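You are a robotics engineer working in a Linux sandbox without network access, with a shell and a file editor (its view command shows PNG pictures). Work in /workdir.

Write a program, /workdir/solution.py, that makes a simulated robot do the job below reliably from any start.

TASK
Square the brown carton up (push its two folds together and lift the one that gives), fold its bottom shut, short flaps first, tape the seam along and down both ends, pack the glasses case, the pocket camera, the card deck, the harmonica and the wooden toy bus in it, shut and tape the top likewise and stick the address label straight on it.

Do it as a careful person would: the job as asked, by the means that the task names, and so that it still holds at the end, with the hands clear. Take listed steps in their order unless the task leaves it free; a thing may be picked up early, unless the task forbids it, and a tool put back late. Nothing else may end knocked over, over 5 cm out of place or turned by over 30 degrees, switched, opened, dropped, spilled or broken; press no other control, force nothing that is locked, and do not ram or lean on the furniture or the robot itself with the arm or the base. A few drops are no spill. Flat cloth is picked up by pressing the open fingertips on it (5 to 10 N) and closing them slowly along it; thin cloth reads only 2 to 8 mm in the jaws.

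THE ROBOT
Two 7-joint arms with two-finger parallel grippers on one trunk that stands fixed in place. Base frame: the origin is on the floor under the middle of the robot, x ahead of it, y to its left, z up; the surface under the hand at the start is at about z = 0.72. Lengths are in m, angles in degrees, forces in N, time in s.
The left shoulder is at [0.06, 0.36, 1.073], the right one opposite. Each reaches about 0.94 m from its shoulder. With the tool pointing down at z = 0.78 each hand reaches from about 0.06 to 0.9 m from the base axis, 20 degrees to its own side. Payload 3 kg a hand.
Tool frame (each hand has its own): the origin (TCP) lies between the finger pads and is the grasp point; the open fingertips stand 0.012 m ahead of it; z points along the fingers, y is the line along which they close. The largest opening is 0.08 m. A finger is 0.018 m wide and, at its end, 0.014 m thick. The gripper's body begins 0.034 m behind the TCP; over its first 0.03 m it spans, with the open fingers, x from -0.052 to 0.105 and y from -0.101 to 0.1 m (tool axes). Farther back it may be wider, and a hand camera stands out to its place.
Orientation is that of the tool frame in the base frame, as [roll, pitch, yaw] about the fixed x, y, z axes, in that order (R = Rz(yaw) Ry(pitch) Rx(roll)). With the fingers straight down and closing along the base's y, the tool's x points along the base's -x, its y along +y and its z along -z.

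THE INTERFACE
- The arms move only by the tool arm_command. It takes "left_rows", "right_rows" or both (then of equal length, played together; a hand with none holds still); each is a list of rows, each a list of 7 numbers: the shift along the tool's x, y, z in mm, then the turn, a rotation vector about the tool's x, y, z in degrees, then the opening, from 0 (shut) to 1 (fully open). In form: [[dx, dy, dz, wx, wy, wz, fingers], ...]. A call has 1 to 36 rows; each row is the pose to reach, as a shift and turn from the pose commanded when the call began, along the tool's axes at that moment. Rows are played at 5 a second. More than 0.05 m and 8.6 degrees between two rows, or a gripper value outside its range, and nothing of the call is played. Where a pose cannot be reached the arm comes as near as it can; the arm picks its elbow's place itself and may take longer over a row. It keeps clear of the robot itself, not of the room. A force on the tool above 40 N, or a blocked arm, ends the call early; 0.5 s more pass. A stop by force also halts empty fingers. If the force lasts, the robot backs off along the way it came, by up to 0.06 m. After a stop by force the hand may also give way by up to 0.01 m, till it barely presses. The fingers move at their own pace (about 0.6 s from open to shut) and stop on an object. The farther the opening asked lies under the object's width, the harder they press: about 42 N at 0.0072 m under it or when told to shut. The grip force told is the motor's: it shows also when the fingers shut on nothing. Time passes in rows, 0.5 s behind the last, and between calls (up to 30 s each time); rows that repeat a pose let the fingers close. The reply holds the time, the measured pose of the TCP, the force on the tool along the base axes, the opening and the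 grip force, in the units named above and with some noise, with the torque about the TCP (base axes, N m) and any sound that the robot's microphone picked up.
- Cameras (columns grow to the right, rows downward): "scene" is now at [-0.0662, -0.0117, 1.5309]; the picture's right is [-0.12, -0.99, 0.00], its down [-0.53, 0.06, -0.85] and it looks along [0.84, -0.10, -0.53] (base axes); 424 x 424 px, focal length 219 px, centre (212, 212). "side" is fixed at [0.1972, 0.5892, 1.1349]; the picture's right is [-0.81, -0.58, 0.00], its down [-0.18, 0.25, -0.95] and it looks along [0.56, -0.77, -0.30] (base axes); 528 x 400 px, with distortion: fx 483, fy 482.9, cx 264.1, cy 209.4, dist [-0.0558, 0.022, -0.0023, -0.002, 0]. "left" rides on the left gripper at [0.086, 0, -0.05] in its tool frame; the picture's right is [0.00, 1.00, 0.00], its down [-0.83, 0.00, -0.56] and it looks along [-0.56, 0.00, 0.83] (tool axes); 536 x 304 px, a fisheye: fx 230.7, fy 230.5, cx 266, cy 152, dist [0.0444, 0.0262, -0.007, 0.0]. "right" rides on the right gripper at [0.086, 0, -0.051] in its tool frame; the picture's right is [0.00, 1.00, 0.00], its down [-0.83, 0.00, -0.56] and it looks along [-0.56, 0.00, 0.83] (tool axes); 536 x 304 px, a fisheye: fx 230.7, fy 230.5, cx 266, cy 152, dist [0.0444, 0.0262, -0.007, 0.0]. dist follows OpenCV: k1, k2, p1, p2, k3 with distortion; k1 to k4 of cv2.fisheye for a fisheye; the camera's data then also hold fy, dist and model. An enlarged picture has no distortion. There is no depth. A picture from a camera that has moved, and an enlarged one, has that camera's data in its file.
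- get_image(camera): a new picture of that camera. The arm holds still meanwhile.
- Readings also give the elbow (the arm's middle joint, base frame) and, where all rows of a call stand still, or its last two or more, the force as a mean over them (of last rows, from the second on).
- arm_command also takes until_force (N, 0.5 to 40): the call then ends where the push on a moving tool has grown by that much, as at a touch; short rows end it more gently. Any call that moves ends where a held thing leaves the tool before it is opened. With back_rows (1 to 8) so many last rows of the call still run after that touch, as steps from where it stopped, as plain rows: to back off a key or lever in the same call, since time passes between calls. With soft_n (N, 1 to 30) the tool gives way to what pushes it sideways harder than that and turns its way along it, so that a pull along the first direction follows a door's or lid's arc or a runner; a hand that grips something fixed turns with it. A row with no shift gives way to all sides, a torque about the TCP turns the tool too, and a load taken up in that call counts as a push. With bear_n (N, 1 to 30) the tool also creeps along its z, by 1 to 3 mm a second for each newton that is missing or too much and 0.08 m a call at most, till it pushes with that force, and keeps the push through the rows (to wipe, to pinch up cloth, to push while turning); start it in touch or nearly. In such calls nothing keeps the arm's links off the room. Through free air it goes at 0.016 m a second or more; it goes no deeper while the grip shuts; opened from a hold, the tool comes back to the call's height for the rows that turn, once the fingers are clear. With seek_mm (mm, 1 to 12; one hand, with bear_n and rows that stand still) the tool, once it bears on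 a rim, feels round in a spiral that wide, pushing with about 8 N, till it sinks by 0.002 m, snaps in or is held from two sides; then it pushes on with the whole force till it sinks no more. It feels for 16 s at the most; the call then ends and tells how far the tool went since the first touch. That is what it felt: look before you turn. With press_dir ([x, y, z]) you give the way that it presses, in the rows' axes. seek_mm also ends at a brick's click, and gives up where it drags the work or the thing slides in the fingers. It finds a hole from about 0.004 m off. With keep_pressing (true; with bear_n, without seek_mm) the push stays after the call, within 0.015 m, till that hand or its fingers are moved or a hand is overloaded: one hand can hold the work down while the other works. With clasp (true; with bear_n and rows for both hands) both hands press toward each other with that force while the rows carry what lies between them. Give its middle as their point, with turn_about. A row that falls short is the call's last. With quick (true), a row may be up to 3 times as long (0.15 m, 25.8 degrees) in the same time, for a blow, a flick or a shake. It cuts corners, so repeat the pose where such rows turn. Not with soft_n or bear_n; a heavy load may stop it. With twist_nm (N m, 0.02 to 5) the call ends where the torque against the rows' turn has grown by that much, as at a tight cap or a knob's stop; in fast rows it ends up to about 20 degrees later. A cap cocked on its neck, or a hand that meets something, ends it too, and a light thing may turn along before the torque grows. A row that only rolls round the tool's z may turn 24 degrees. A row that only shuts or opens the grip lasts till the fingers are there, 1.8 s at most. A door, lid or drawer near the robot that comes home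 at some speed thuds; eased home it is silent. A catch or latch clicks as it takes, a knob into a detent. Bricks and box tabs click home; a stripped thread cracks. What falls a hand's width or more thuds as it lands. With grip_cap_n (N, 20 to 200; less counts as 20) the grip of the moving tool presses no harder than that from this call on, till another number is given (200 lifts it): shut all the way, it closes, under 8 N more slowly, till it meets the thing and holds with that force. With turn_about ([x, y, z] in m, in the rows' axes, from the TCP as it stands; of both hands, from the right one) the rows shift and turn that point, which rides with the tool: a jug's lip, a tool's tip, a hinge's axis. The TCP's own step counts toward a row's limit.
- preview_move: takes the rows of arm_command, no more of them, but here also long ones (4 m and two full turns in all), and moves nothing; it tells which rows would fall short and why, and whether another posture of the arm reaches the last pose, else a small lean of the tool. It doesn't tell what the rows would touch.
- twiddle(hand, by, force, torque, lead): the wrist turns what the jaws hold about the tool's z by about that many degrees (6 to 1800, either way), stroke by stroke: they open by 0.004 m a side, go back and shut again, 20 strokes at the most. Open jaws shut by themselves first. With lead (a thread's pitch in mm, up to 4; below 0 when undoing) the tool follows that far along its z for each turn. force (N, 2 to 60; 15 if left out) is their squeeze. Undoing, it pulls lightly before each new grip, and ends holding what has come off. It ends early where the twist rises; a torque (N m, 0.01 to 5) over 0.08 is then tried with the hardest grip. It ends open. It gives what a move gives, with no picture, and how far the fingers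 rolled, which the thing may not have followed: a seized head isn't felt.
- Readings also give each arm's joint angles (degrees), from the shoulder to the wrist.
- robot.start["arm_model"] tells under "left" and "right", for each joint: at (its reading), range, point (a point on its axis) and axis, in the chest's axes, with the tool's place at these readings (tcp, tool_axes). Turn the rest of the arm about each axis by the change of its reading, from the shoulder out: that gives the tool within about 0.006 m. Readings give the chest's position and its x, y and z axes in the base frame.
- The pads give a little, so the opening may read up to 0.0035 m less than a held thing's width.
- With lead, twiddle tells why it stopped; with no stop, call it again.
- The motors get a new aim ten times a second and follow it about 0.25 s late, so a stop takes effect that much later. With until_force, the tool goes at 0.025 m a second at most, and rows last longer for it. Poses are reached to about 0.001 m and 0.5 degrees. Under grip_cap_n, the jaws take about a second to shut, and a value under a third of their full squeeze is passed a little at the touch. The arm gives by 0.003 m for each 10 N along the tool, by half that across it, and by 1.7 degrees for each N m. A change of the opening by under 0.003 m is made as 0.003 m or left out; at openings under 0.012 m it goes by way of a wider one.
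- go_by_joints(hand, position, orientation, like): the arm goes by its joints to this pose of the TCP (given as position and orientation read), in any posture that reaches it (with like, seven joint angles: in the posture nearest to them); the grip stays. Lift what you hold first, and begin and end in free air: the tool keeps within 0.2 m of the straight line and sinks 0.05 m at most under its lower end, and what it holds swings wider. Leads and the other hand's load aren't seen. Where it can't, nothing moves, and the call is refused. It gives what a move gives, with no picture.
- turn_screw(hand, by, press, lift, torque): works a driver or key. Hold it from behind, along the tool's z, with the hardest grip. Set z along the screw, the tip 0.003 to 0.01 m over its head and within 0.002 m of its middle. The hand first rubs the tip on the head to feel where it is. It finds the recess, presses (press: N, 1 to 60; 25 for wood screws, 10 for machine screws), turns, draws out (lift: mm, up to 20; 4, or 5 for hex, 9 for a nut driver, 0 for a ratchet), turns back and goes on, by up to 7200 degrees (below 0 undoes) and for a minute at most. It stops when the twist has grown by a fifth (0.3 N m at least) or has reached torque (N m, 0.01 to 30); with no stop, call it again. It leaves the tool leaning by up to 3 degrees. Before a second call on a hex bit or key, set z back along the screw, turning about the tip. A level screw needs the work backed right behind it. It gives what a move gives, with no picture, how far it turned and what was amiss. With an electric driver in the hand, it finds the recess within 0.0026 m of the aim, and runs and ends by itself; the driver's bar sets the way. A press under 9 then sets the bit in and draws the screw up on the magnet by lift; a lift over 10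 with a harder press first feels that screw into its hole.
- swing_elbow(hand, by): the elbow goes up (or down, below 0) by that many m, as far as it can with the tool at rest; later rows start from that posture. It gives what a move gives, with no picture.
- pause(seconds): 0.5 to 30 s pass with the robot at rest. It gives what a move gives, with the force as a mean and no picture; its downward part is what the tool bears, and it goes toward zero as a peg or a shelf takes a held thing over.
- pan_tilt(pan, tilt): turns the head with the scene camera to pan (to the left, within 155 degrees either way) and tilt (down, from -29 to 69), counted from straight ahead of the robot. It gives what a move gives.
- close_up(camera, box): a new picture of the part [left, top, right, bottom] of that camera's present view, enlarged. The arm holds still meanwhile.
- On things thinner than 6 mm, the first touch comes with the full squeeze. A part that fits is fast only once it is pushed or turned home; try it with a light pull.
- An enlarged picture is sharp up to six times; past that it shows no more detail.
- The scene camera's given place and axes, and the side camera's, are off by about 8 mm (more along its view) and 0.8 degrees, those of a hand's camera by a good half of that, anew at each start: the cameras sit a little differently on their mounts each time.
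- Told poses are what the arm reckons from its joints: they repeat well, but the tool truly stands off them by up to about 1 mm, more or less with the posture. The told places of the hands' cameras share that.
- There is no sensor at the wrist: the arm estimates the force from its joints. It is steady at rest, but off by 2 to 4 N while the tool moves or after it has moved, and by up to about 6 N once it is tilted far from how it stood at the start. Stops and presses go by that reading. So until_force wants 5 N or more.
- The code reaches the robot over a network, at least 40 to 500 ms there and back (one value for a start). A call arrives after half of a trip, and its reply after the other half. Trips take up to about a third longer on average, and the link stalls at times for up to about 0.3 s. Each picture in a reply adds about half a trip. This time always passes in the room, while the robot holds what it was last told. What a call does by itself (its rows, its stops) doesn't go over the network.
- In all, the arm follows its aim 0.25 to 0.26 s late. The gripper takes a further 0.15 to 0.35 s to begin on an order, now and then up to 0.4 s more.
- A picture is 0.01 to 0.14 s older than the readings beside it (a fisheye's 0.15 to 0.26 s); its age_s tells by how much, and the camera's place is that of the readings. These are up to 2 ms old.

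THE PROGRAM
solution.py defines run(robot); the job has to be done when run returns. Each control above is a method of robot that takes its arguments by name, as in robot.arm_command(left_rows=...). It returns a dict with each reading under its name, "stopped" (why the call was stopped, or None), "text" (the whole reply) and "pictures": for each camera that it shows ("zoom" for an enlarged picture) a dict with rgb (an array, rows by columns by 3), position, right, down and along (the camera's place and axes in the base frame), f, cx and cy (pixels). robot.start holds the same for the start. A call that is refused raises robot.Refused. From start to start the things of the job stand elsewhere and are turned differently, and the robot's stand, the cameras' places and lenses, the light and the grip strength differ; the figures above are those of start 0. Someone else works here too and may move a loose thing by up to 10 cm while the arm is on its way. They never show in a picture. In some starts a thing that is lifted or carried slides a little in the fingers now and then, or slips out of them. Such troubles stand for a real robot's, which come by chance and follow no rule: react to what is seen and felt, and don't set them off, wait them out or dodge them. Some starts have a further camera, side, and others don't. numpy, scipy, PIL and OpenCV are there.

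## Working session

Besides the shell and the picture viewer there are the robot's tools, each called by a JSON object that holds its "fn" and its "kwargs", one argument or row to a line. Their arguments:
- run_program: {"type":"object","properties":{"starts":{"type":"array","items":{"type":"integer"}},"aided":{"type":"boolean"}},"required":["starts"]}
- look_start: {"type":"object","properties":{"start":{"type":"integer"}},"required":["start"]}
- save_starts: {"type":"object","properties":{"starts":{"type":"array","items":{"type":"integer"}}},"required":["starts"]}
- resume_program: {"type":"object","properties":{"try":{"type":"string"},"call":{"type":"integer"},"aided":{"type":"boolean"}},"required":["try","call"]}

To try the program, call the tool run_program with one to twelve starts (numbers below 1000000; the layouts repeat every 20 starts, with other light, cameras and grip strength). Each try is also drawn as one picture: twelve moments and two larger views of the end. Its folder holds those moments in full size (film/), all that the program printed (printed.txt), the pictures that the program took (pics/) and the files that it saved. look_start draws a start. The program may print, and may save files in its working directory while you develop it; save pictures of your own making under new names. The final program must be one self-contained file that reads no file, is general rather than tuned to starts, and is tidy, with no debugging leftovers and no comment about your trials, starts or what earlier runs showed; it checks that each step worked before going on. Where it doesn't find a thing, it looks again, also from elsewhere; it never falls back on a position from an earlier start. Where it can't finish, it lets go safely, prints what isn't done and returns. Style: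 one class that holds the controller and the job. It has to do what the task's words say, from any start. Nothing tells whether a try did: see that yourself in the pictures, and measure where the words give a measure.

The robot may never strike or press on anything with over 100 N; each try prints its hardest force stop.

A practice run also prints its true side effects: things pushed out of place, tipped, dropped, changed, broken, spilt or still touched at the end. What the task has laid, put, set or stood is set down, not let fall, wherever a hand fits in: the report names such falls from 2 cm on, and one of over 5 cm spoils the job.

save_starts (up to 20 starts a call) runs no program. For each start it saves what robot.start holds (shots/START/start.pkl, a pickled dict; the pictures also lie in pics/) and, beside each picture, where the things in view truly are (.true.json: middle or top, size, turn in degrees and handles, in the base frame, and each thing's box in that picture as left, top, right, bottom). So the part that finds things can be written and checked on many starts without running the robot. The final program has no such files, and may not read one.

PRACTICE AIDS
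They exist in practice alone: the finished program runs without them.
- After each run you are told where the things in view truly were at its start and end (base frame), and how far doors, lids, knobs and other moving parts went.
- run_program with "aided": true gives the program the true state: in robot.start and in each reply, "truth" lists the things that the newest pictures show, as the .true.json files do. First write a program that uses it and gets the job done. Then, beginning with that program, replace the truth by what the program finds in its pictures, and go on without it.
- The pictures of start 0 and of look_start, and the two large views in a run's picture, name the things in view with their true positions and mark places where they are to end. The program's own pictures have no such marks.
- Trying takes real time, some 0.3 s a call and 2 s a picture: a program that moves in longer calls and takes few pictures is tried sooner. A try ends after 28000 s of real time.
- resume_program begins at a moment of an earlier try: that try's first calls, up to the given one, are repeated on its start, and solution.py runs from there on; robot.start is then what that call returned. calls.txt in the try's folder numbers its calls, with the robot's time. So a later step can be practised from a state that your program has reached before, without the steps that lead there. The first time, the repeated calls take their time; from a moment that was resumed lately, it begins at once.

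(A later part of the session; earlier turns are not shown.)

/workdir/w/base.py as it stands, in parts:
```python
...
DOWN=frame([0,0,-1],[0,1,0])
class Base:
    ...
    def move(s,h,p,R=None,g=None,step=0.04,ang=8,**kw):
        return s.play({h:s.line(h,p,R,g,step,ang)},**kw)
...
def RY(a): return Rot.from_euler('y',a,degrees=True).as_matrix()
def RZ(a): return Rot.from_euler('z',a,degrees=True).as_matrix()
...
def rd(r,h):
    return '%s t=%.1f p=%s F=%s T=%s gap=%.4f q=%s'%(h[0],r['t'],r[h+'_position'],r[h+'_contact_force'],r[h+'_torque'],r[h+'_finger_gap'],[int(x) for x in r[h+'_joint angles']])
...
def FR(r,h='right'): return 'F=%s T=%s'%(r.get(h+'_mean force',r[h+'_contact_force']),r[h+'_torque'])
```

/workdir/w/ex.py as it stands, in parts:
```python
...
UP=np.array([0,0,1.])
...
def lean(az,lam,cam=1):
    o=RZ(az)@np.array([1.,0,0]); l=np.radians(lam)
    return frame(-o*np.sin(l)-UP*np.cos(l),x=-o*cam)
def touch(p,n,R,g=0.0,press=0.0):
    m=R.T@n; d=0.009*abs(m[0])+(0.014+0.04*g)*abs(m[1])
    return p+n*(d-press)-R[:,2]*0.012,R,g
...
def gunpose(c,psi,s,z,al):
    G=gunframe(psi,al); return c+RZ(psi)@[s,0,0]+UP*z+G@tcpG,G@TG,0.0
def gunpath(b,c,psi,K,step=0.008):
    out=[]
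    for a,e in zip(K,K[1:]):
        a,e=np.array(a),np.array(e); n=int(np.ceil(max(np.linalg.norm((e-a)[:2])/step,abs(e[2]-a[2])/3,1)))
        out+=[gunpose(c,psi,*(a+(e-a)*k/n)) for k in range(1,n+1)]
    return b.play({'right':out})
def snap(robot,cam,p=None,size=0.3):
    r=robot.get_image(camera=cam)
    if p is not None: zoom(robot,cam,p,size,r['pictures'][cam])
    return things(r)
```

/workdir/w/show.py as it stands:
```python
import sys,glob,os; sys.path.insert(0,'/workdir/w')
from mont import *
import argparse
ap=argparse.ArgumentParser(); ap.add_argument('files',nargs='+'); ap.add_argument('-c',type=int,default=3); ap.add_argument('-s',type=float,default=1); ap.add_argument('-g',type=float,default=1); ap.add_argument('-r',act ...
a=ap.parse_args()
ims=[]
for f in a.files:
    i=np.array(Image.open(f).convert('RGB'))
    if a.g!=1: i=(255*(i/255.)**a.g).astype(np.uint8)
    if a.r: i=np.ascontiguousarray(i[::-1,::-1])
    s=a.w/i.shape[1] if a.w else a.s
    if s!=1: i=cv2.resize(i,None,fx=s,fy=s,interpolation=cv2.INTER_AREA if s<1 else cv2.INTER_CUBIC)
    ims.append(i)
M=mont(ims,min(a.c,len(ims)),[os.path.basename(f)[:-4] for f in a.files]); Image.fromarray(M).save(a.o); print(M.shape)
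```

{"fn": "resume_program", "kwargs": {
  "try": "032_start1",
  "call": 102,
  "aided": true
}}

```text
start 1: the program ran to its end; ended at 230 s after 23 calls; force stops 1, the hardest at 49 N; side effects: parcel gun is still touched; picture: runs/034_start1/film.png
truly, at the start (base frame, m): brown carton middle [0.705, -0.11, 0.731], turned -90.0 degrees; glasses case middle [0.87, 0.12, 0.746], turned -90.0 degrees; brown carton inside top [0.66, -0.11, 0.812], turned -90.0 degrees; pocket camera middle [0.77, 0.195, 0.743], turned -90.0 degrees; card deck middle [0.77, 0.074, 0.738], turned -90.0 degrees; harmonica middle [0.66, 0.12, 0.739], turned -90.0 degrees; wooden toy bus middle [0.695, -0.465, 0.746], turned -90.0 degrees; address label middle [0.825, -0.475, 0.804], turned -90.0 degrees; brown carton back bottom flap middle [0.614, -0.27, 0.74], turned to 0.0 degrees (shut 90.0, open 0.0); brown carton front bottom flap middle [0.614, -0.11, 0.731], turned to 0.0 degrees (shut 90.0, open 0.0); brown carton left bottom flap middle [0.618, -0.08, 0.737], turned to 0.0 degrees (shut 90.0, open 0.0); brown carton back wall middle [0.705, -0.27, 0.74], turned to 178.0 degrees (shut 90.0, open 0.0); brown carton left wall middle [0.705, -0.08, 0.737], turned to 2.0 degrees (shut 90.0, open 0.0); green work board middle [0.735, -0.21, 0.724], turned -90.0 degrees; brown carton back top flap middle [0.796, -0.27, 0.74], turned to 0.0 degrees (shut 90.0, open 0.0); brown carton left top flap middle [0.792, -0.08, 0.737], turned to 0.0 degrees (shut 90.0, open 0.0)
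truly, at the end (base frame, m): brown carton middle [0.72, -0.199, 0.86], turned 8.0 degrees; glasses case middle [0.87, 0.12, 0.746], turned -90.0 degrees; brown carton inside top [0.709, -0.118, 0.905], turned 8.0 degrees; pocket camera middle [0.77, 0.195, 0.743], turned -90.0 degrees; card deck middle [0.77, 0.074, 0.738], turned -90.0 degrees; harmonica middle [0.66, 0.12, 0.739], turned -90.0 degrees; wooden toy bus middle [0.695, -0.465, 0.746], turned -90.0 degrees; address label middle [0.825, -0.475, 0.804], turned -90.0 degrees; red tape gun middle [0.533, -0.293, 1.011], turned 0.0 degrees; brown carton back bottom flap middle [0.704, -0.077, 0.911], turned to 90.3 degrees (shut 90.0, open 0.0); brown carton back wall middle [0.698, -0.037, 0.86], turned to 90.2 degrees (shut 90.0, open 0.0); brown carton left bottom flap middle [0.639, -0.128, 0.907], turned to 90.3 degrees (shut 90.0, open 0.0); brown carton front bottom flap middle [0.714, -0.159, 0.911], turned to 90.3 degrees (shut 90.0, open 0.0); brown carton left wall middle [0.598, -0.133, 0.86], turned to 89.8 degrees (shut 90.0, open 0.0); brown carton right wall middle [0.82, -0.103, 0.86], turned to 89.8 degrees (shut 90.0, open 0.0); brown carton back top flap middle [0.698, -0.037, 0.769], turned to 0.6 degrees (shut 90.0, open 0.0)
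truly, parts that move: brown carton back bottom flap turns from 90 (shut) to 0 (open) degrees: 0 at the start, 0 to 90.3 on the way, 90.3 at the end; brown carton front bottom flap turns from 90 (shut) to 0 (open) degrees: 0 at the start, 0 to 90.3 on the way, 90.3 at the end; brown carton left bottom flap turns from 90 (shut) to 0 (open) degrees: 0 at the start, 0 to 90.5 on the way, 90.3 at the end; brown carton back wall turns from 90 (shut) to 0 (open) degrees: 178 at the start, 90.2 to 178 on the way, 90.2 at the end; brown carton left wall turns from 90 (shut) to 0 (open) degrees: 2 at the start, 2 to 89.8 on the way, 89.8 at the end; brown carton back top flap turns from 90 (shut) to 0 (open) degrees: 0 at the start, -0.3 to 3.1 on the way, 0.6 at the end; brown carton left top flap turns from 90 (shut) to 0 (open) degrees: 0 at the start, -0.2 to 0 on the way, -0.2 at the end; brown carton right bottom flap turns from 90 (shut) to 0 (open) degrees: 90.4 at the start, 90.4 to 90.4 on the way, 90.4 at the end
NOTE heard: rip, rip, rip
top FL=[-0.49, -1.2, 19.8] FR=[5.45, 0.27, 3.56] r t=211.1 p=[0.4575, -0.1489, 1.0739] F=[5.6, 0.4, 3.0] T=[0.44, -0.52, 0.56] gap=0.0218 q=[6, -17, 0, 153, 92, 69, -5]
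edge r t=215.9 p=[0.4258, -0.1519, 1.0499] F=[2.8, -0.5, -2.7] T=[-0.16, 0.55, 0.47] gap=0.0218 q=[6, -20, 0, 159, 93, 69, -9]
NOTE heard: rip
edge r t=217.1 p=[0.4316, -0.1506, 1.0474] F=[-1.7, -1.4, -4.0] T=[-0.06, 0.97, 0.22] gap=0.0222 q=[6, -18, 0, 158, 93, 69, -8]
wall r t=219.1 p=[0.4316, -0.1515, 0.9966] F=[0.2, 0.5, -3.6] T=[-0.02, 0.93, 0.6] gap=0.0222 q=[6, -10, 0, 158, 96, 70, -18]
-44 r t=220.6 p=[0.4471, -0.1494, 1.0073] F=[-4.9, -1.9, -3.7] T=[0.19, 0.72, 0.24] gap=0.0222 q=[6, -9, 0, 155, 93, 70, -9]
-38 r t=221.7 p=[0.4598, -0.1477, 1.0182] F=[-16.8, -2.5, 3.8] T=[-0.03, 1.45, 0.28] gap=0.0222 q=[6, -8, 0, 151, 89, 69, 1]
-32 r t=222.8 p=[0.4751, -0.1458, 1.0263] F=[-17.2, -2.8, 7.4] T=[0.11, 1.49, 0.43] gap=0.0222 q=[6, -6, 0, 147, 86, 70, 9]
-26 r t=224.1 p=[0.4902, -0.1437, 1.0361] F=[-24.8, -5.1, 19.4] T=[0.08, 1.82, 0.45] gap=0.0222 q=[6, -4, 0, 143, 83, 71, 18]
NOTE stopped in row 2 (right hand): the force on the tool passed its limit at 49 N (the readings are from after the stop); the commanded pose is now the measured one
-20 r t=225.2 p=[0.5037, -0.1415, 1.0431] F=[-1.4, -1.4, 1.2] T=[0.14, 0.78, 0.51] gap=0.0226 q=[6, -3, 0, 140, 80, 73, 25]
-14 r t=226.2 p=[0.5314, -0.1393, 1.0396] F=[-8.8, -1.7, 8.7] T=[0.19, 0.79, 0.44] gap=0.0226 q=[6, 1, 0, 134, 79, 73, 31]
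r t=227.4 p=[0.504, -0.1433, 1.0348] F=[4.1, -0.1, -5.1] T=[0.34, 0.52, 0.53] gap=0.0218 q=[6, -2, 0, 140, 80, 72, 29]
NOTE heard: snap
r t=228.8 p=[0.5037, -0.2933, 1.0544] F=[3.3, -0.3, -4.9] T=[0.17, 0.55, 0.46] gap=0.0218 q=[-4, -2, -11, 137, 64, 87, 28]
babofl=90.3 batofl=0.6 bawa=90.2 frbofl=90.3 lebofl=90.3 lewa=89.8 riwa=89.8 | [0.72, -0.199, 0.86] yaw 8.0 tilt 90
```

```bash
cd /workdir; python w/show.py $(ls runs/034_start1/pics/*.png | grep -E "zoom" | tail -2) -c 2 -w 480 -g 0.6; tail -3 runs/034_start1/calls.txt
```

```text
(480, 960, 3)
123 230.0 s get_image
124 230.1 s get_image
125 230.3 s close_up
```

View /workdir/w/v.png

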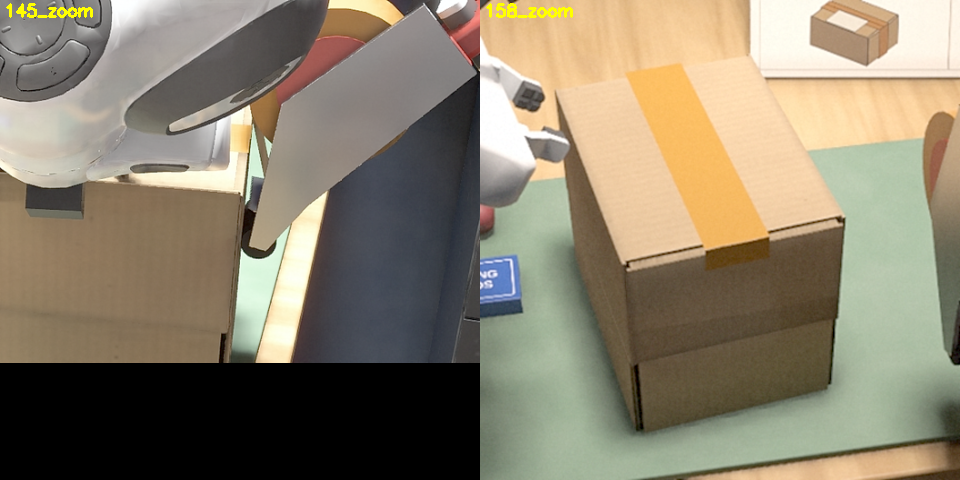

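```bash
cd /workdir; cat w/base.py w/ex.py > solution.py; cat >> solution.py <<'EOF'
def run(robot):
    b=Base(robot)
    b.move('left',[0.7,0.05,1.03],DOWN,0.0)
    b.move('left',[0.75,0.05,1.03],RZ(-90)@DOWN); b.move('left',[0.87,0.0,1.0],RZ(-30)@RY(-35)@RZ(-179)@DOWN)
    T=snap(robot,'left',[0.82,-0.103,0.88],0.25); print(rd(b.last,'left')); print(list(T))
    b.move('left',[0.7,0.1,1.03],RZ(-90)@DOWN); b.move('left',[0.55,0.02,0.98],RZ(-30)@DOWN)
    T=snap(robot,'left',[0.598,-0.133,0.89],0.16); snap(robot,'side',[0.598,-0.133,0.89],0.16)
    for k,t in T.items():
        if 'tape' in k or 'inside' in k: print(t)
EOF
```

```text
(no output)
```

{"fn": "resume_program", "kwargs": {
  "try": "034_start1",
  "call": 125,
  "aided": true
}}

```text
start 1: the program ran to its end; ended at 248 s after 11 calls; force stops 1, the hardest at 49 N; side effects: parcel gun is still touched; picture: runs/035_start1/film.png
truly, at the start (base frame, m): brown carton middle [0.705, -0.11, 0.731], turned -90.0 degrees; glasses case middle [0.87, 0.12, 0.746], turned -90.0 degrees; brown carton inside top [0.66, -0.11, 0.812], turned -90.0 degrees; pocket camera middle [0.77, 0.195, 0.743], turned -90.0 degrees; card deck middle [0.77, 0.074, 0.738], turned -90.0 degrees; harmonica middle [0.66, 0.12, 0.739], turned -90.0 degrees; wooden toy bus middle [0.695, -0.465, 0.746], turned -90.0 degrees; address label middle [0.825, -0.475, 0.804], turned -90.0 degrees; brown carton back bottom flap middle [0.614, -0.27, 0.74], turned to 0.0 degrees (shut 90.0, open 0.0); brown carton front bottom flap middle [0.614, -0.11, 0.731], turned to 0.0 degrees (shut 90.0, open 0.0); brown carton left bottom flap middle [0.618, -0.08, 0.737], turned to 0.0 degrees (shut 90.0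, open 0.0); brown carton back wall middle [0.705, -0.27, 0.74], turned to 178.0 degrees (shut 90.0, open 0.0); brown carton left wall middle [0.705, -0.08, 0.737], turned to 2.0 degrees (shut 90.0, open 0.0); green work board middle [0.735, -0.21, 0.724], turned -90.0 degrees; brown carton back top flap middle [0.796, -0.27, 0.74], turned to 0.0 degrees (shut 90.0, open 0.0); brown carton left top flap middle [0.792, -0.08, 0.737], turned to 0.0 degrees (shut 90.0, open 0.0)
truly, at the end (base frame, m): brown carton middle [0.72, -0.199, 0.86], turned 8.0 degrees; glasses case middle [0.87, 0.12, 0.746], turned -90.0 degrees; brown carton inside top [0.709, -0.118, 0.905], turned 8.0 degrees; pocket camera middle [0.77, 0.195, 0.743], turned -90.0 degrees; card deck middle [0.77, 0.074, 0.738], turned -90.0 degrees; harmonica middle [0.66, 0.12, 0.739], turned -90.0 degrees; wooden toy bus middle [0.695, -0.465, 0.746], turned -90.0 degrees; address label middle [0.825, -0.475, 0.804], turned -90.0 degrees; red tape gun middle [0.533, -0.293, 1.011], turned 0.0 degrees; brown carton left bottom flap middle [0.639, -0.128, 0.907], turned to 90.3 degrees (shut 90.0, open 0.0); brown carton back bottom flap middle [0.704, -0.077, 0.911], turned to 90.3 degrees (shut 90.0, open 0.0); brown carton back wall middle [0.698, -0.037, 0.86], turned to 90.2 degrees (shut 90.0, open 0.0); brown carton left wall middle [0.598, -0.133, 0.86], turned to 89.8 degrees (shut 90.0, open 0.0); brown carton front bottom flap middle [0.714, -0.159, 0.911], turned to 90.3 degrees (shut 90.0, open 0.0); brown carton left top flap middle [0.598, -0.133, 0.773], turned to -0.2 degrees (shut 90.0, open 0.0); brown carton back top flap middle [0.698, -0.037, 0.769], turned to 0.6 degrees (shut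 90.0, open 0.0)
truly, parts that move: brown carton back bottom flap turns from 90 (shut) to 0 (open) degrees: 0 at the start, 0 to 90.3 on the way, 90.3 at the end; brown carton front bottom flap turns from 90 (shut) to 0 (open) degrees: 0 at the start, 0 to 90.3 on the way, 90.3 at the end; brown carton left bottom flap turns from 90 (shut) to 0 (open) degrees: 0 at the start, 0 to 90.5 on the way, 90.3 at the end; brown carton back wall turns from 90 (shut) to 0 (open) degrees: 178 at the start, 90.2 to 178 on the way, 90.2 at the end; brown carton left wall turns from 90 (shut) to 0 (open) degrees: 2 at the start, 2 to 89.8 on the way, 89.8 at the end; brown carton back top flap turns from 90 (shut) to 0 (open) degrees: 0 at the start, -0.3 to 0.7 on the way, 0.6 at the end; brown carton left top flap turns from 90 (shut) to 0 (open) degrees: 0 at the start, -0.2 to 0 on the way, -0.2 at the end; brown carton right bottom flap turns from 90 (shut) to 0 (open) degrees: 90.4 at the start, 90.3 to 90.4 on the way, 90.3 at the end
l t=240.6 p=[0.8708, 0.0005, 0.9998] F=[0.1, 1.1, 0.1] T=[0.03, -0.1, -0.28] gap=0.0000 q=[5, 61, 35, 53, -36, 38, -172]
['brown carton', 'glasses case', 'brown carton inside', 'pocket camera', 'card deck', 'harmonica', 'wooden toy bus', 'address label', 'red tape gun', 'brown carton right bottom flap', 'brown carton right wall', 'brown carton back bottom flap', 'brown carton back wall', 'brown carton front bottom flap', 'brown carton right top flap', 'brown carton left bottom flap']
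{'name': 'brown carton inside', 'top': [0.709, -0.118, 0.905], 'size': [0.208, 0.148], 'yaw': 8.0}
{'name': 'red tape gun', 'centre': [0.533, -0.293, 1.011], 'size': [0.307, 0.125, 0.058], 'yaw': 0.0, 'tilt': 89, 'foot_top_z': [0.846, 1.176], 'handles': [[0.493, -0.295, 1.097]]}
```

```bash
cd /workdir; python w/show.py $(ls runs/035_start1/pics/*.png | grep -E "zoom" | tail -3) -c 3 -w 520 -g 0.6
```

```text
(520, 1560, 3)
```

View /workdir/w/v.png

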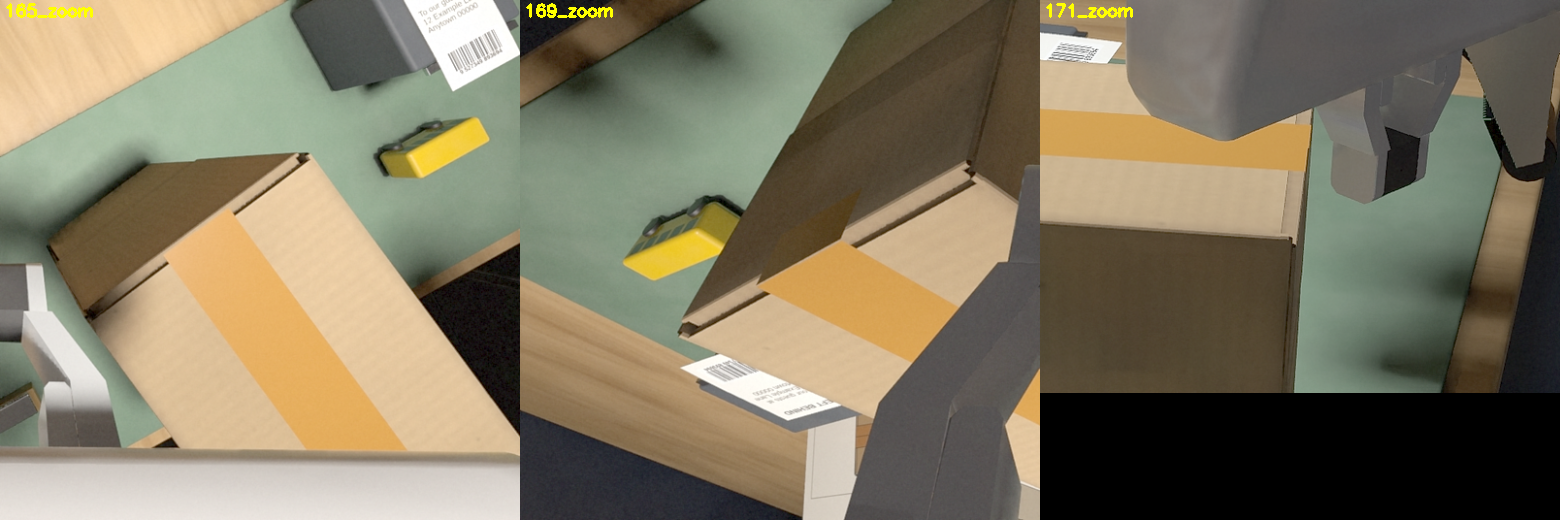

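```bash
cd /workdir
cat w/base.py w/ex.py > solution.py; cat >> solution.py <<'EOF'
def run(robot):
    b=Base(robot); b.P['right']=np.array(b.last['right_position'])+UP*0.0022
    c=np.array([0.709,-0.118,0.9128]); psi=188; ax=RZ(8)@np.array([1.,0,0]); lat=np.cross(UP,ax)
    RL=lean(8+85,55)
    b.move('left',*touch(c+lat*0.065+ax*0.04+UP*0.03,UP,RL,0.3)); b.move('left',*touch(c+lat*0.065+ax*0.04,UP,RL,0.3,0.003),step=0.008)
    b.move('right',b.P['right']+UP*0.09); b.move('right',*gunpose(c,psi,-0.02,0.03,-10))
    gunpath(b,c,psi,[(-0.02,0.03,-10),(-0.02,0.016,-10),(0.03,0.016,-10)]); print('air',FR(b.last))
    s0=-0.02
    for z in(0.0125,0.0115,0.0105,0.0095,0.008,0.006):
        b.move('right',*gunpose(c,psi,s0,0.018,-10)); b.move('right',*gunpose(c,psi,s0,z,-10),step=0.004); print(z,FR(b.last))
        r=gunpath(b,c,psi,[(s0,z,-10),(s0+0.08,z,-10)]); print(z,FR(r))
        if 'rip' in r['text'].replace('grip',''): break
        b.move('right',*gunpose(c,psi,s0+0.08,0.018,-10))
    for z in(0.02,0.04,0.06,0.09,0.12):
        r=b.move('right',*gunpose(c,psi,s0+0.08,z,-10),step=0.01); print('lift',z,FR(r)); snap(robot,'side',c+[-0.06,0,0.04],0.2)
        if 'snap' in r['text']: break
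EOF
```

```text
(no output)
```

{"fn": "resume_program", "kwargs": {
  "try": "034_start1",
  "call": 125,
  "aided": true
}}

```text
start 1: the program ran to its end; ended at 282 s after 44 calls; force stops 0; side effects: parcel gun on the floor; parcel back bottom is still touched; picture: runs/036_start1/film.png
truly, at the start (base frame, m): brown carton middle [0.705, -0.11, 0.731], turned -90.0 degrees; glasses case middle [0.87, 0.12, 0.746], turned -90.0 degrees; brown carton inside top [0.66, -0.11, 0.812], turned -90.0 degrees; pocket camera middle [0.77, 0.195, 0.743], turned -90.0 degrees; card deck middle [0.77, 0.074, 0.738], turned -90.0 degrees; harmonica middle [0.66, 0.12, 0.739], turned -90.0 degrees; wooden toy bus middle [0.695, -0.465, 0.746], turned -90.0 degrees; address label middle [0.825, -0.475, 0.804], turned -90.0 degrees; brown carton back bottom flap middle [0.614, -0.27, 0.74], turned to 0.0 degrees (shut 90.0, open 0.0); brown carton front bottom flap middle [0.614, -0.11, 0.731], turned to 0.0 degrees (shut 90.0, open 0.0); brown carton left bottom flap middle [0.618, -0.08, 0.737], turned to 0.0 degrees (shut 90.0, open 0.0); brown carton back wall middle [0.705, -0.27, 0.74], turned to 178.0 degrees (shut 90.0, open 0.0); brown carton left wall middle [0.705, -0.08, 0.737], turned to 2.0 degrees (shut 90.0, open 0.0); green work board middle [0.735, -0.21, 0.724], turned -90.0 degrees; brown carton back top flap middle [0.796, -0.27, 0.74], turned to 0.0 degrees (shut 90.0, open 0.0); brown carton left top flap middle [0.792, -0.08, 0.737], turned to 0.0 degrees (shut 90.0, open 0.0)
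truly, at the end (base frame, m): brown carton middle [0.72, -0.199, 0.86], turned 8.0 degrees; glasses case middle [0.87, 0.12, 0.746], turned -90.0 degrees; brown carton inside top [0.709, -0.118, 0.905], turned 8.0 degrees; pocket camera middle [0.77, 0.195, 0.743], turned -90.0 degrees; card deck middle [0.77, 0.074, 0.738], turned -90.0 degrees; harmonica middle [0.66, 0.12, 0.739], turned -90.0 degrees; wooden toy bus middle [0.695, -0.465, 0.746], turned -90.0 degrees; address label middle [0.825, -0.475, 0.804], turned -90.0 degrees; brown carton back bottom flap middle [0.704, -0.077, 0.911], turned to 90.2 degrees (shut 90.0, open 0.0); brown carton back wall middle [0.698, -0.037, 0.86], turned to 90.2 degrees (shut 90.0, open 0.0); brown carton right bottom flap middle [0.78, -0.108, 0.907], turned to 89.9 degrees (shut 90.0, open 0.0); brown carton right wall middle [0.82, -0.103, 0.86], turned to 89.8 degrees (shut 90.0, open 0.0); brown carton front bottom flap middle [0.714, -0.159, 0.911], turned to 90.2 degrees (shut 90.0, open 0.0); brown carton left bottom flap middle [0.639, -0.128, 0.907], turned to 89.9 degrees (shut 90.0, open 0.0); brown carton back top flap middle [0.698, -0.037, 0.769], turned to 0.5 degrees (shut 90.0, open 0.0); brown carton left wall middle [0.598, -0.133, 0.86], turned to 89.8 degrees (shut 90.0, open 0.0)
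truly, parts that move: brown carton back bottom flap turns from 90 (shut) to 0 (open) degrees: 0 at the start, 0 to 90.3 on the way, 90.2 at the end; brown carton front bottom flap turns from 90 (shut) to 0 (open) degrees: 0 at the start, 0 to 90.3 on the way, 90.2 at the end; brown carton left bottom flap turns from 90 (shut) to 0 (open) degrees: 0 at the start, 0 to 90.3 on the way, 89.9 at the end; brown carton back wall turns from 90 (shut) to 0 (open) degrees: 178 at the start, 90.2 to 178 on the way, 90.2 at the end; brown carton left wall turns from 90 (shut) to 0 (open) degrees: 2 at the start, 2 to 89.8 on the way, 89.8 at the end; brown carton back top flap turns from 90 (shut) to 0 (open) degrees: 0 at the start, 0 to 0.6 on the way, 0.5 at the end; brown carton left top flap turns from 90 (shut) to 0 (open) degrees: 0 at the start, 0 to 0 on the way, 0 at the end; brown carton right bottom flap turns from 90 (shut) to 0 (open) degrees: 90.3 at the start, 89.9 to 90.3 on the way, 89.9 at the end
NOTE heard: thud, thud, thud
air F=[4.1, 0.0, 0.5] T=[0.16, 0.31, 0.59]
0.0125 F=[3.0, -0.3, 0.8] T=[0.01, 0.18, 0.58]
0.0125 F=[3.0, 0.7, -0.8] T=[0.11, 0.17, 0.31]
0.0115 F=[1.7, 0.2, 0.4] T=[0.03, 0.25, 0.47]
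0.0115 F=[3.1, -0.1, -0.5] T=[0.12, 0.28, 0.37]
0.0105 F=[2.9, -1.2, 1.7] T=[-0.07, 0.18, 0.51]
0.0105 F=[4.4, -0.6, 0.5] T=[0.21, 0.23, 0.56]
0.0095 F=[2.7, -0.6, 1.7] T=[-0.07, 0.29, 0.55]
0.0095 F=[4.5, -0.6, 0.4] T=[0.19, 0.33, 0.54]
0.008 F=[2.4, -1.3, 2.1] T=[-0.15, 0.15, 0.56]
0.008 F=[4.0, -0.5, -0.8] T=[0.29, 0.25, 0.57]
0.006 F=[3.6, -0.5, -0.5] T=[0.18, 0.36, 0.51]
0.006 F=[4.7, 0.1, -0.8] T=[0.31, 0.31, 0.57]
lift 0.02 F=[3.2, -0.8, -1.8] T=[0.27, 0.17, 0.23]
lift 0.04 F=[3.5, -0.3, -2.2] T=[0.39, 0.32, 0.34]
lift 0.06 F=[3.1, -1.2, -1.6] T=[0.27, 0.3, 0.2]
lift 0.09 F=[3.4, -0.8, -2.5] T=[0.36, 0.13, 0.26]
lift 0.12 F=[2.7, -1.6, -2.3] T=[0.33, 0.19, 0.21]
```

```bash
cd /workdir; python w/show.py $(ls runs/036_start1/pics/*.png | grep -E "zoom" | tail -5) -c 3 -w 480 -g 0.7
```

```text
(726, 1440, 3)
```

View /workdir/w/v.png

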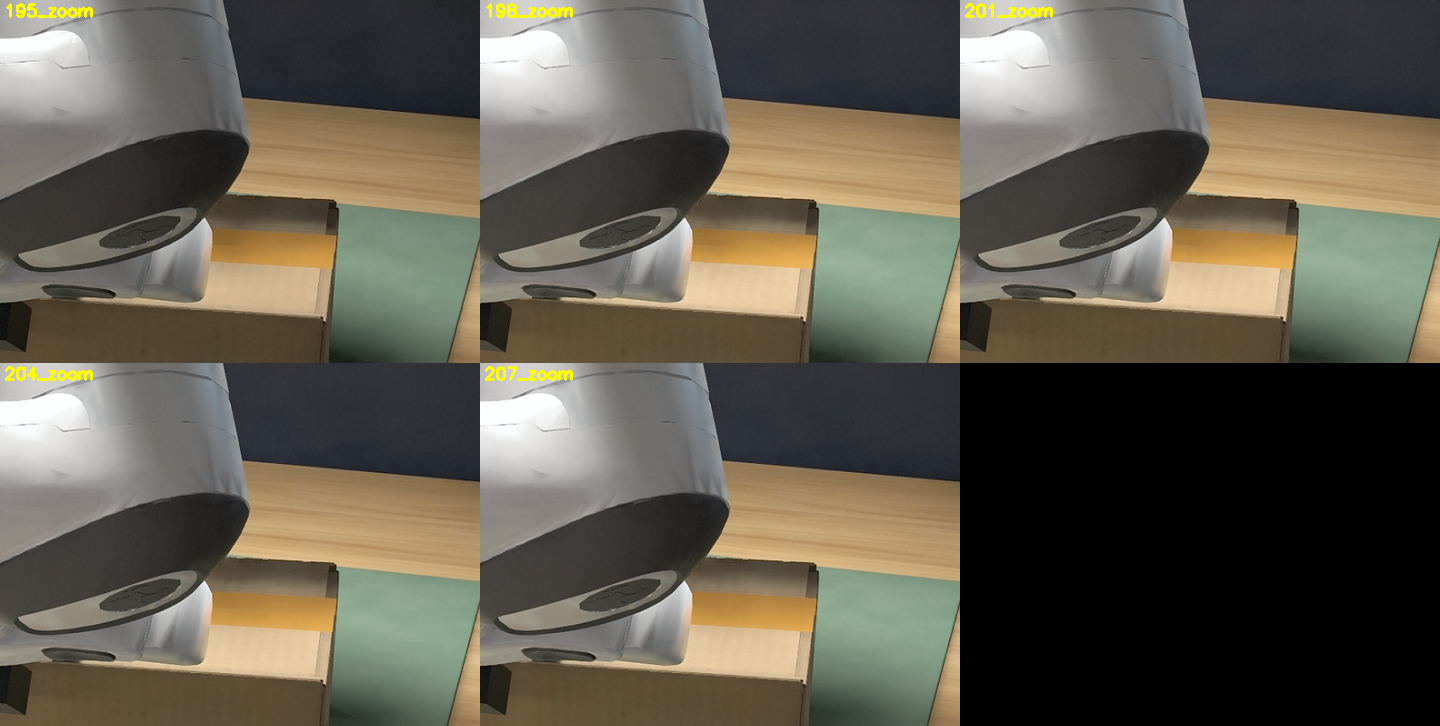

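```bash
cd /workdir
sed -i "s/b=Base(robot); b.P\['right'\]=np.array(b.last\['right_position'\])+UP\*0.0022/b=Base(robot); b.g['right']=0.0/; s/RL=lean(8+85,55)/RL=lean(8+75,55)/; s/for z in(0.02,0.04,0.06,0.09,0.12)/for z in(0.03,0.06,0.09,0.13)/; s/snap(robot,'side',c+\[-0.06,0,0.04\],0.2)/snap(robot,'side',c+[-0.06,0,0.05],0.22)/" solution.py; tail -16 solution.py | head -5
```

```text
def run(robot):
    b=Base(robot); b.g['right']=0.0
    c=np.array([0.709,-0.118,0.9128]); psi=188; ax=RZ(8)@np.array([1.,0,0]); lat=np.cross(UP,ax)
    RL=lean(8+75,55)
    b.move('left',*touch(c+lat*0.065+ax*0.04+UP*0.03,UP,RL,0.3)); b.move('left',*touch(c+lat*0.065+ax*0.04,UP,RL,0.3,0.003),step=0.008)
```

{"fn": "resume_program", "kwargs": {
  "try": "034_start1",
  "call": 125,
  "aided": true
}}

```text
start 1: the program ran to its end; ended at 250 s after 20 calls; force stops 0; side effects: parcel back bottom is still touched; parcel gun is still touched; picture: runs/037_start1/film.png
truly, at the start (base frame, m): brown carton middle [0.705, -0.11, 0.731], turned -90.0 degrees; glasses case middle [0.87, 0.12, 0.746], turned -90.0 degrees; brown carton inside top [0.66, -0.11, 0.812], turned -90.0 degrees; pocket camera middle [0.77, 0.195, 0.743], turned -90.0 degrees; card deck middle [0.77, 0.074, 0.738], turned -90.0 degrees; harmonica middle [0.66, 0.12, 0.739], turned -90.0 degrees; wooden toy bus middle [0.695, -0.465, 0.746], turned -90.0 degrees; address label middle [0.825, -0.475, 0.804], turned -90.0 degrees; brown carton back bottom flap middle [0.614, -0.27, 0.74], turned to 0.0 degrees (shut 90.0, open 0.0); brown carton front bottom flap middle [0.614, -0.11, 0.731], turned to 0.0 degrees (shut 90.0, open 0.0); brown carton left bottom flap middle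 [0.618, -0.08, 0.737], turned to 0.0 degrees (shut 90.0, open 0.0); brown carton back wall middle [0.705, -0.27, 0.74], turned to 178.0 degrees (shut 90.0, open 0.0); brown carton left wall middle [0.705, -0.08, 0.737], turned to 2.0 degrees (shut 90.0, open 0.0); green work board middle [0.735, -0.21, 0.724], turned -90.0 degrees; brown carton back top flap middle [0.796, -0.27, 0.74], turned to 0.0 degrees (shut 90.0, open 0.0); brown carton left top flap middle [0.792, -0.08, 0.737], turned to 0.0 degrees (shut 90.0, open 0.0)
truly, at the end (base frame, m): brown carton middle [0.72, -0.199, 0.86], turned 8.0 degrees; glasses case middle [0.87, 0.12, 0.746], turned -90.0 degrees; brown carton inside top [0.709, -0.118, 0.905], turned 8.0 degrees; pocket camera middle [0.77, 0.195, 0.743], turned -90.0 degrees; card deck middle [0.77, 0.074, 0.738], turned -90.0 degrees; harmonica middle [0.66, 0.12, 0.739], turned -90.0 degrees; wooden toy bus middle [0.695, -0.465, 0.746], turned -90.0 degrees; address label middle [0.825, -0.475, 0.804], turned -90.0 degrees; brown carton back bottom flap middle [0.704, -0.077, 0.911], turned to 90.3 degrees (shut 90.0, open 0.0); red tape gun middle [0.675, -0.123, 1.189], turned 1.0 degrees; brown carton back wall middle [0.698, -0.037, 0.86], turned to 90.2 degrees (shut 90.0, open 0.0); brown carton right bottom flap middle [0.78, -0.108, 0.907], turned to 90.0 degrees (shut 90.0, open 0.0); brown carton right wall middle [0.82, -0.103, 0.86], turned to 89.8 degrees (shut 90.0, open 0.0); brown carton front bottom flap middle [0.714, -0.159, 0.911], turned to 90.2 degrees (shut 90.0, open 0.0); brown carton left bottom flap middle [0.639, -0.128, 0.907], turned to 90.0 degrees (shut 90.0, open 0.0); brown carton back top flap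 middle [0.698, -0.037, 0.769], turned to 0.6 degrees (shut 90.0, open 0.0)
truly, parts that move: brown carton back bottom flap turns from 90 (shut) to 0 (open) degrees: 0 at the start, 0 to 90.3 on the way, 90.3 at the end; brown carton front bottom flap turns from 90 (shut) to 0 (open) degrees: 0 at the start, 0 to 90.3 on the way, 90.2 at the end; brown carton left bottom flap turns from 90 (shut) to 0 (open) degrees: 0 at the start, 0 to 90.3 on the way, 90 at the end; brown carton back wall turns from 90 (shut) to 0 (open) degrees: 178 at the start, 90.2 to 178 on the way, 90.2 at the end; brown carton left wall turns from 90 (shut) to 0 (open) degrees: 2 at the start, 2 to 89.8 on the way, 89.8 at the end; brown carton back top flap turns from 90 (shut) to 0 (open) degrees: 0 at the start, 0 to 0.6 on the way, 0.6 at the end; brown carton left top flap turns from 90 (shut) to 0 (open) degrees: 0 at the start, 0 to 0 on the way, 0 at the end; brown carton right bottom flap turns from 90 (shut) to 0 (open) degrees: 90.3 at the start, 90 to 90.3 on the way, 90 at the end
air F=[4.0, 0.3, -4.1] T=[0.23, 0.35, 0.6]
0.0125 F=[2.7, -1.1, -3.5] T=[0.29, 0.3, 0.54]
NOTE heard: rip, rip
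0.0125 F=[5.0, -0.8, -1.5] T=[0.47, 0.44, 0.49]
lift 0.03 F=[2.7, -0.8, -5.4] T=[0.16, 0.29, 0.32]
lift 0.06 F=[2.5, -0.9, -5.6] T=[0.28, 0.31, 0.2]
lift 0.09 F=[1.8, 0.3, -6.4] T=[0.25, 0.38, 0.25]
NOTE heard: snap
lift 0.13 F=[3.2, -0.2, -5.3] T=[0.2, 0.39, 0.19]
```

```bash
cd /workdir; python w/show.py $(ls runs/037_start1/pics/*.png | grep -E "zoom" | tail -4) -c 4 -w 420 -g 0.7
```

```text
(317, 1680, 3)
```

View /workdir/w/v.png

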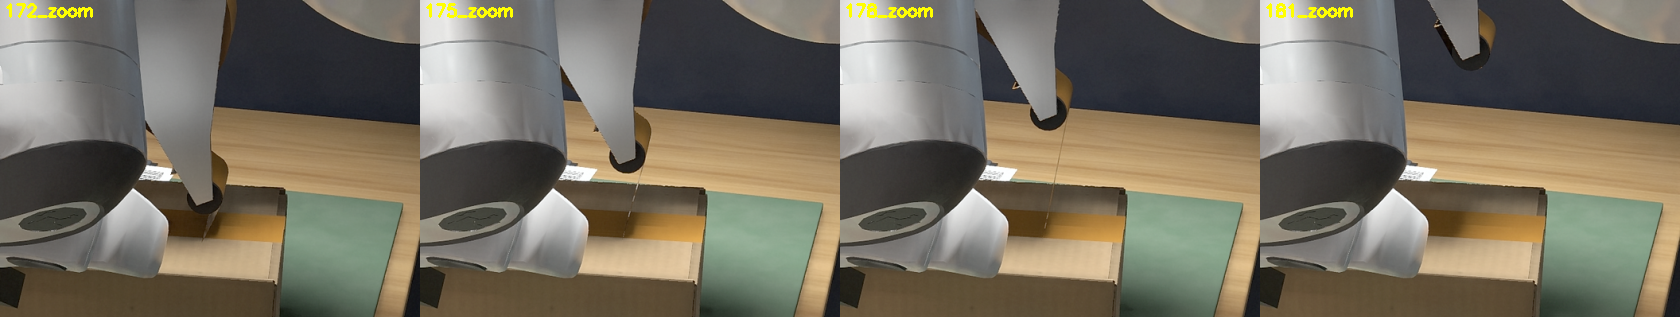

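```bash
cd /workdir
cat w/base.py w/ex.py > solution.py; cat >> solution.py <<'EOF'
def run(robot):
    b=Base(robot); b.g['right']=0.0
    c=np.array([0.709,-0.118,0.9128]); psi=188; ax=RZ(8)@np.array([1.,0,0]); lat=np.cross(UP,ax)
    b.P['left']=b.P['left']-UP*0.008
    for al in(-84,-76,-68,-60,-52,-44,-36,-28):
        a=np.radians(-al); z=(11+2.2+1.7*np.sin(a)**2-4*(0.556+29.7*(0.19*np.sin(a)-0.034*np.cos(a))**2))/1000
        b.move('right',*gunpose(c,psi,0.03,0.025,al)); f0=FR(b.last); b.move('right',*gunpose(c,psi,0.03,z,al),step=0.006)
        r=gunpath(b,c,psi,[(0.03,z,al),(0.095,z,al)],0.01); print(al,f0,FR(r),r['right_finger_gap'])
        if 'heard' in r['text']: break
        b.move('right',*gunpose(c,psi,0.095,0.025,al))
    print(rd(b.last,'right'))
    gunpath(b,c,psi,[(0.095,z,al),(0.113,z,al),(0.122,z-0.002,-68),(0.128,0,-68),(0.128,-0.008,-68),(0.120,-0.010,-68)],0.004); print('edge',rd(b.last,'right'))
    gunpath(b,c,psi,[(0.120,-0.010,-68),(0.120,-0.06,-68)]); print('wall',rd(b.last,'right'))
    snap(robot,'side',c+[-0.13,-0.02,-0.02],0.16)
EOF
tail -2 runs/037_start1/calls.txt
```

```text
144 249.9 s get_image
145 250.1 s close_up
```

{"fn": "resume_program", "kwargs": {
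  "try": "037_start1",
  "call": 145,
  "aided": true
}}

```text
start 1: the program ran to its end; ended at 263 s after 7 calls; force stops 0; side effects: parcel back bottom is still touched; parcel gun is still touched; picture: runs/038_start1/film.png
truly, at the start (base frame, m): brown carton middle [0.705, -0.11, 0.731], turned -90.0 degrees; glasses case middle [0.87, 0.12, 0.746], turned -90.0 degrees; brown carton inside top [0.66, -0.11, 0.812], turned -90.0 degrees; pocket camera middle [0.77, 0.195, 0.743], turned -90.0 degrees; card deck middle [0.77, 0.074, 0.738], turned -90.0 degrees; harmonica middle [0.66, 0.12, 0.739], turned -90.0 degrees; wooden toy bus middle [0.695, -0.465, 0.746], turned -90.0 degrees; address label middle [0.825, -0.475, 0.804], turned -90.0 degrees; brown carton back bottom flap middle [0.614, -0.27, 0.74], turned to 0.0 degrees (shut 90.0, open 0.0); brown carton front bottom flap middle [0.614, -0.11, 0.731], turned to 0.0 degrees (shut 90.0, open 0.0); brown carton left bottom flap middle [0.618, -0.08, 0.737], turned to 0.0 degrees (shut 90.0, open 0.0); brown carton back wall middle [0.705, -0.27, 0.74], turned to 178.0 degrees (shut 90.0, open 0.0); brown carton left wall middle [0.705, -0.08, 0.737], turned to 2.0 degrees (shut 90.0, open 0.0); green work board middle [0.735, -0.21, 0.724], turned -90.0 degrees; brown carton back top flap middle [0.796, -0.27, 0.74], turned to 0.0 degrees (shut 90.0, open 0.0); brown carton left top flap middle [0.792, -0.08, 0.737], turned to 0.0 degrees (shut 90.0, open 0.0)
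truly, at the end (base frame, m): brown carton middle [0.733, -0.205, 0.86], turned 12.0 degrees; glasses case middle [0.87, 0.12, 0.746], turned -90.0 degrees; brown carton inside top [0.716, -0.125, 0.905], turned 12.0 degrees; pocket camera middle [0.77, 0.195, 0.743], turned -90.0 degrees; card deck middle [0.77, 0.074, 0.738], turned -90.0 degrees; harmonica middle [0.66, 0.12, 0.739], turned -90.0 degrees; wooden toy bus middle [0.695, -0.465, 0.746], turned -90.0 degrees; address label middle [0.825, -0.475, 0.804], turned -90.0 degrees; brown carton back bottom flap middle [0.708, -0.084, 0.911], turned to 90.3 degrees (shut 90.0, open 0.0); red tape gun middle [0.481, -0.152, 0.952], turned 7.0 degrees; brown carton back wall middle [0.7, -0.044, 0.86], turned to 90.2 degrees (shut 90.0, open 0.0); brown carton right bottom flap middle [0.786, -0.11, 0.907], turned to 90.0 degrees (shut 90.0, open 0.0); brown carton right wall middle [0.826, -0.101, 0.86], turned to 89.8 degrees (shut 90.0, open 0.0); brown carton front bottom flap middle [0.725, -0.165, 0.911], turned to 90.2 degrees (shut 90.0, open 0.0); brown carton left bottom flap middle [0.647, -0.139, 0.907], turned to 90.0 degrees (shut 90.0, open 0.0); brown carton back top flap middle [0.7, -0.045, 0.769], turned to 0.6 degrees (shut 90.0, open 0.0)
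truly, parts that move: brown carton back bottom flap turns from 90 (shut) to 0 (open) degrees: 0 at the start, 0 to 90.3 on the way, 90.3 at the end; brown carton front bottom flap turns from 90 (shut) to 0 (open) degrees: 0 at the start, 0 to 90.3 on the way, 90.2 at the end; brown carton left bottom flap turns from 90 (shut) to 0 (open) degrees: 0 at the start, 0 to 90.3 on the way, 90 at the end; brown carton back wall turns from 90 (shut) to 0 (open) degrees: 178 at the start, 90.2 to 178 on the way, 90.2 at the end; brown carton left wall turns from 90 (shut) to 0 (open) degrees: 2 at the start, 2 to 89.8 on the way, 89.8 at the end; brown carton back top flap turns from 90 (shut) to 0 (open) degrees: 0 at the start, 0 to 0.6 on the way, 0.6 at the end; brown carton left top flap turns from 90 (shut) to 0 (open) degrees: 0 at the start, 0 to 0 on the way, 0 at the end; brown carton right bottom flap turns from 90 (shut) to 0 (open) degrees: 90.3 at the start, 90 to 90.3 on the way, 90 at the end
NOTE heard: rip
-84 F=[2.9, -0.5, -5.0] T=[0.26, 0.48, 0.41] F=[5.7, 0.8, -1.1] T=[0.52, -0.42, 0.6] 0.0218
r t=256.1 p=[0.432, -0.1568, 0.9753] F=[5.7, 0.8, -1.1] T=[0.52, -0.42, 0.6] gap=0.0218 q=[2, 0, 0, 158, 102, 82, -63]
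edge r t=260.5 p=[0.4281, -0.1573, 1.0055] F=[0.8, -0.1, -4.6] T=[0.0, 0.7, 0.26] gap=0.0218 q=[3, -10, 0, 159, 98, 76, -37]
wall r t=262.5 p=[0.4281, -0.1575, 0.9558] F=[2.0, 0.1, -2.3] T=[-0.15, 0.75, 0.62] gap=0.0218 q=[3, 0, 0, 158, 99, 77, -46]
```

```bash
cd /workdir; python w/show.py $(ls runs/038_start1/pics/*.png | grep -E "zoom" | tail -1) -c 1 -w 640 -g 0.6; tail -2 runs/038_start1/calls.txt
```

```text
(484, 640, 3)
151 262.6 s get_image
152 262.8 s close_up
```

View /workdir/w/v.png

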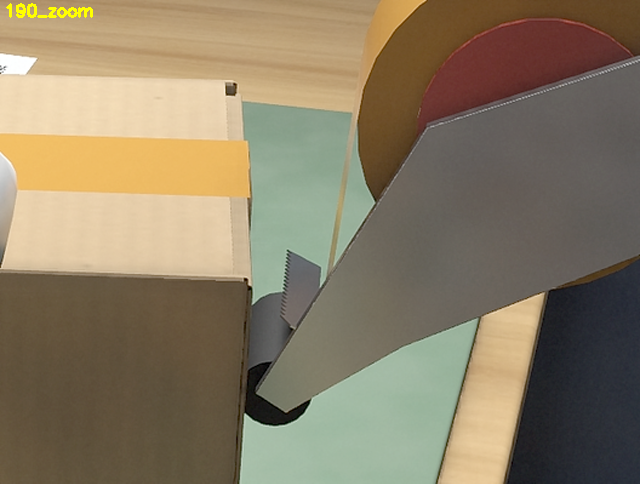

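```bash
cd /workdir
cat w/base.py w/ex.py > solution.py; cat >> solution.py <<'EOF'
def run(robot):
    b=Base(robot); b.g['right']=0.0
    c=np.array([0.716,-0.125,0.9128]); psi=192; ax=RZ(12)@np.array([1.,0,0])
    b.move('right',*gunpose(c,psi,0.145,-0.06,-68)); snap(robot,'side',c+[-0.13,-0.02,-0.02],0.16)
    b.move('right',*gunpose(c,psi,0.135,-0.09,-68))
    for al in(-60,-54,-50,-46,-42):
        r=b.move('right',*gunpose(c,psi,0.133,-0.09,al)); print(al,FR(r))
        if 'snap' in r['text'] or r['right_contact_force'][0]<-4: break
    snap(robot,'side',c+[-0.13,-0.02,-0.02],0.16)
    b.move('right',*gunpose(c,psi,0.17,-0.09,-60)); b.move('right',b.P['right']+[0,-0.17,0.02]); snap(robot,'scene',c+[-0.09,0,-0.03],0.3)
EOF
```

```text
(no output)
```

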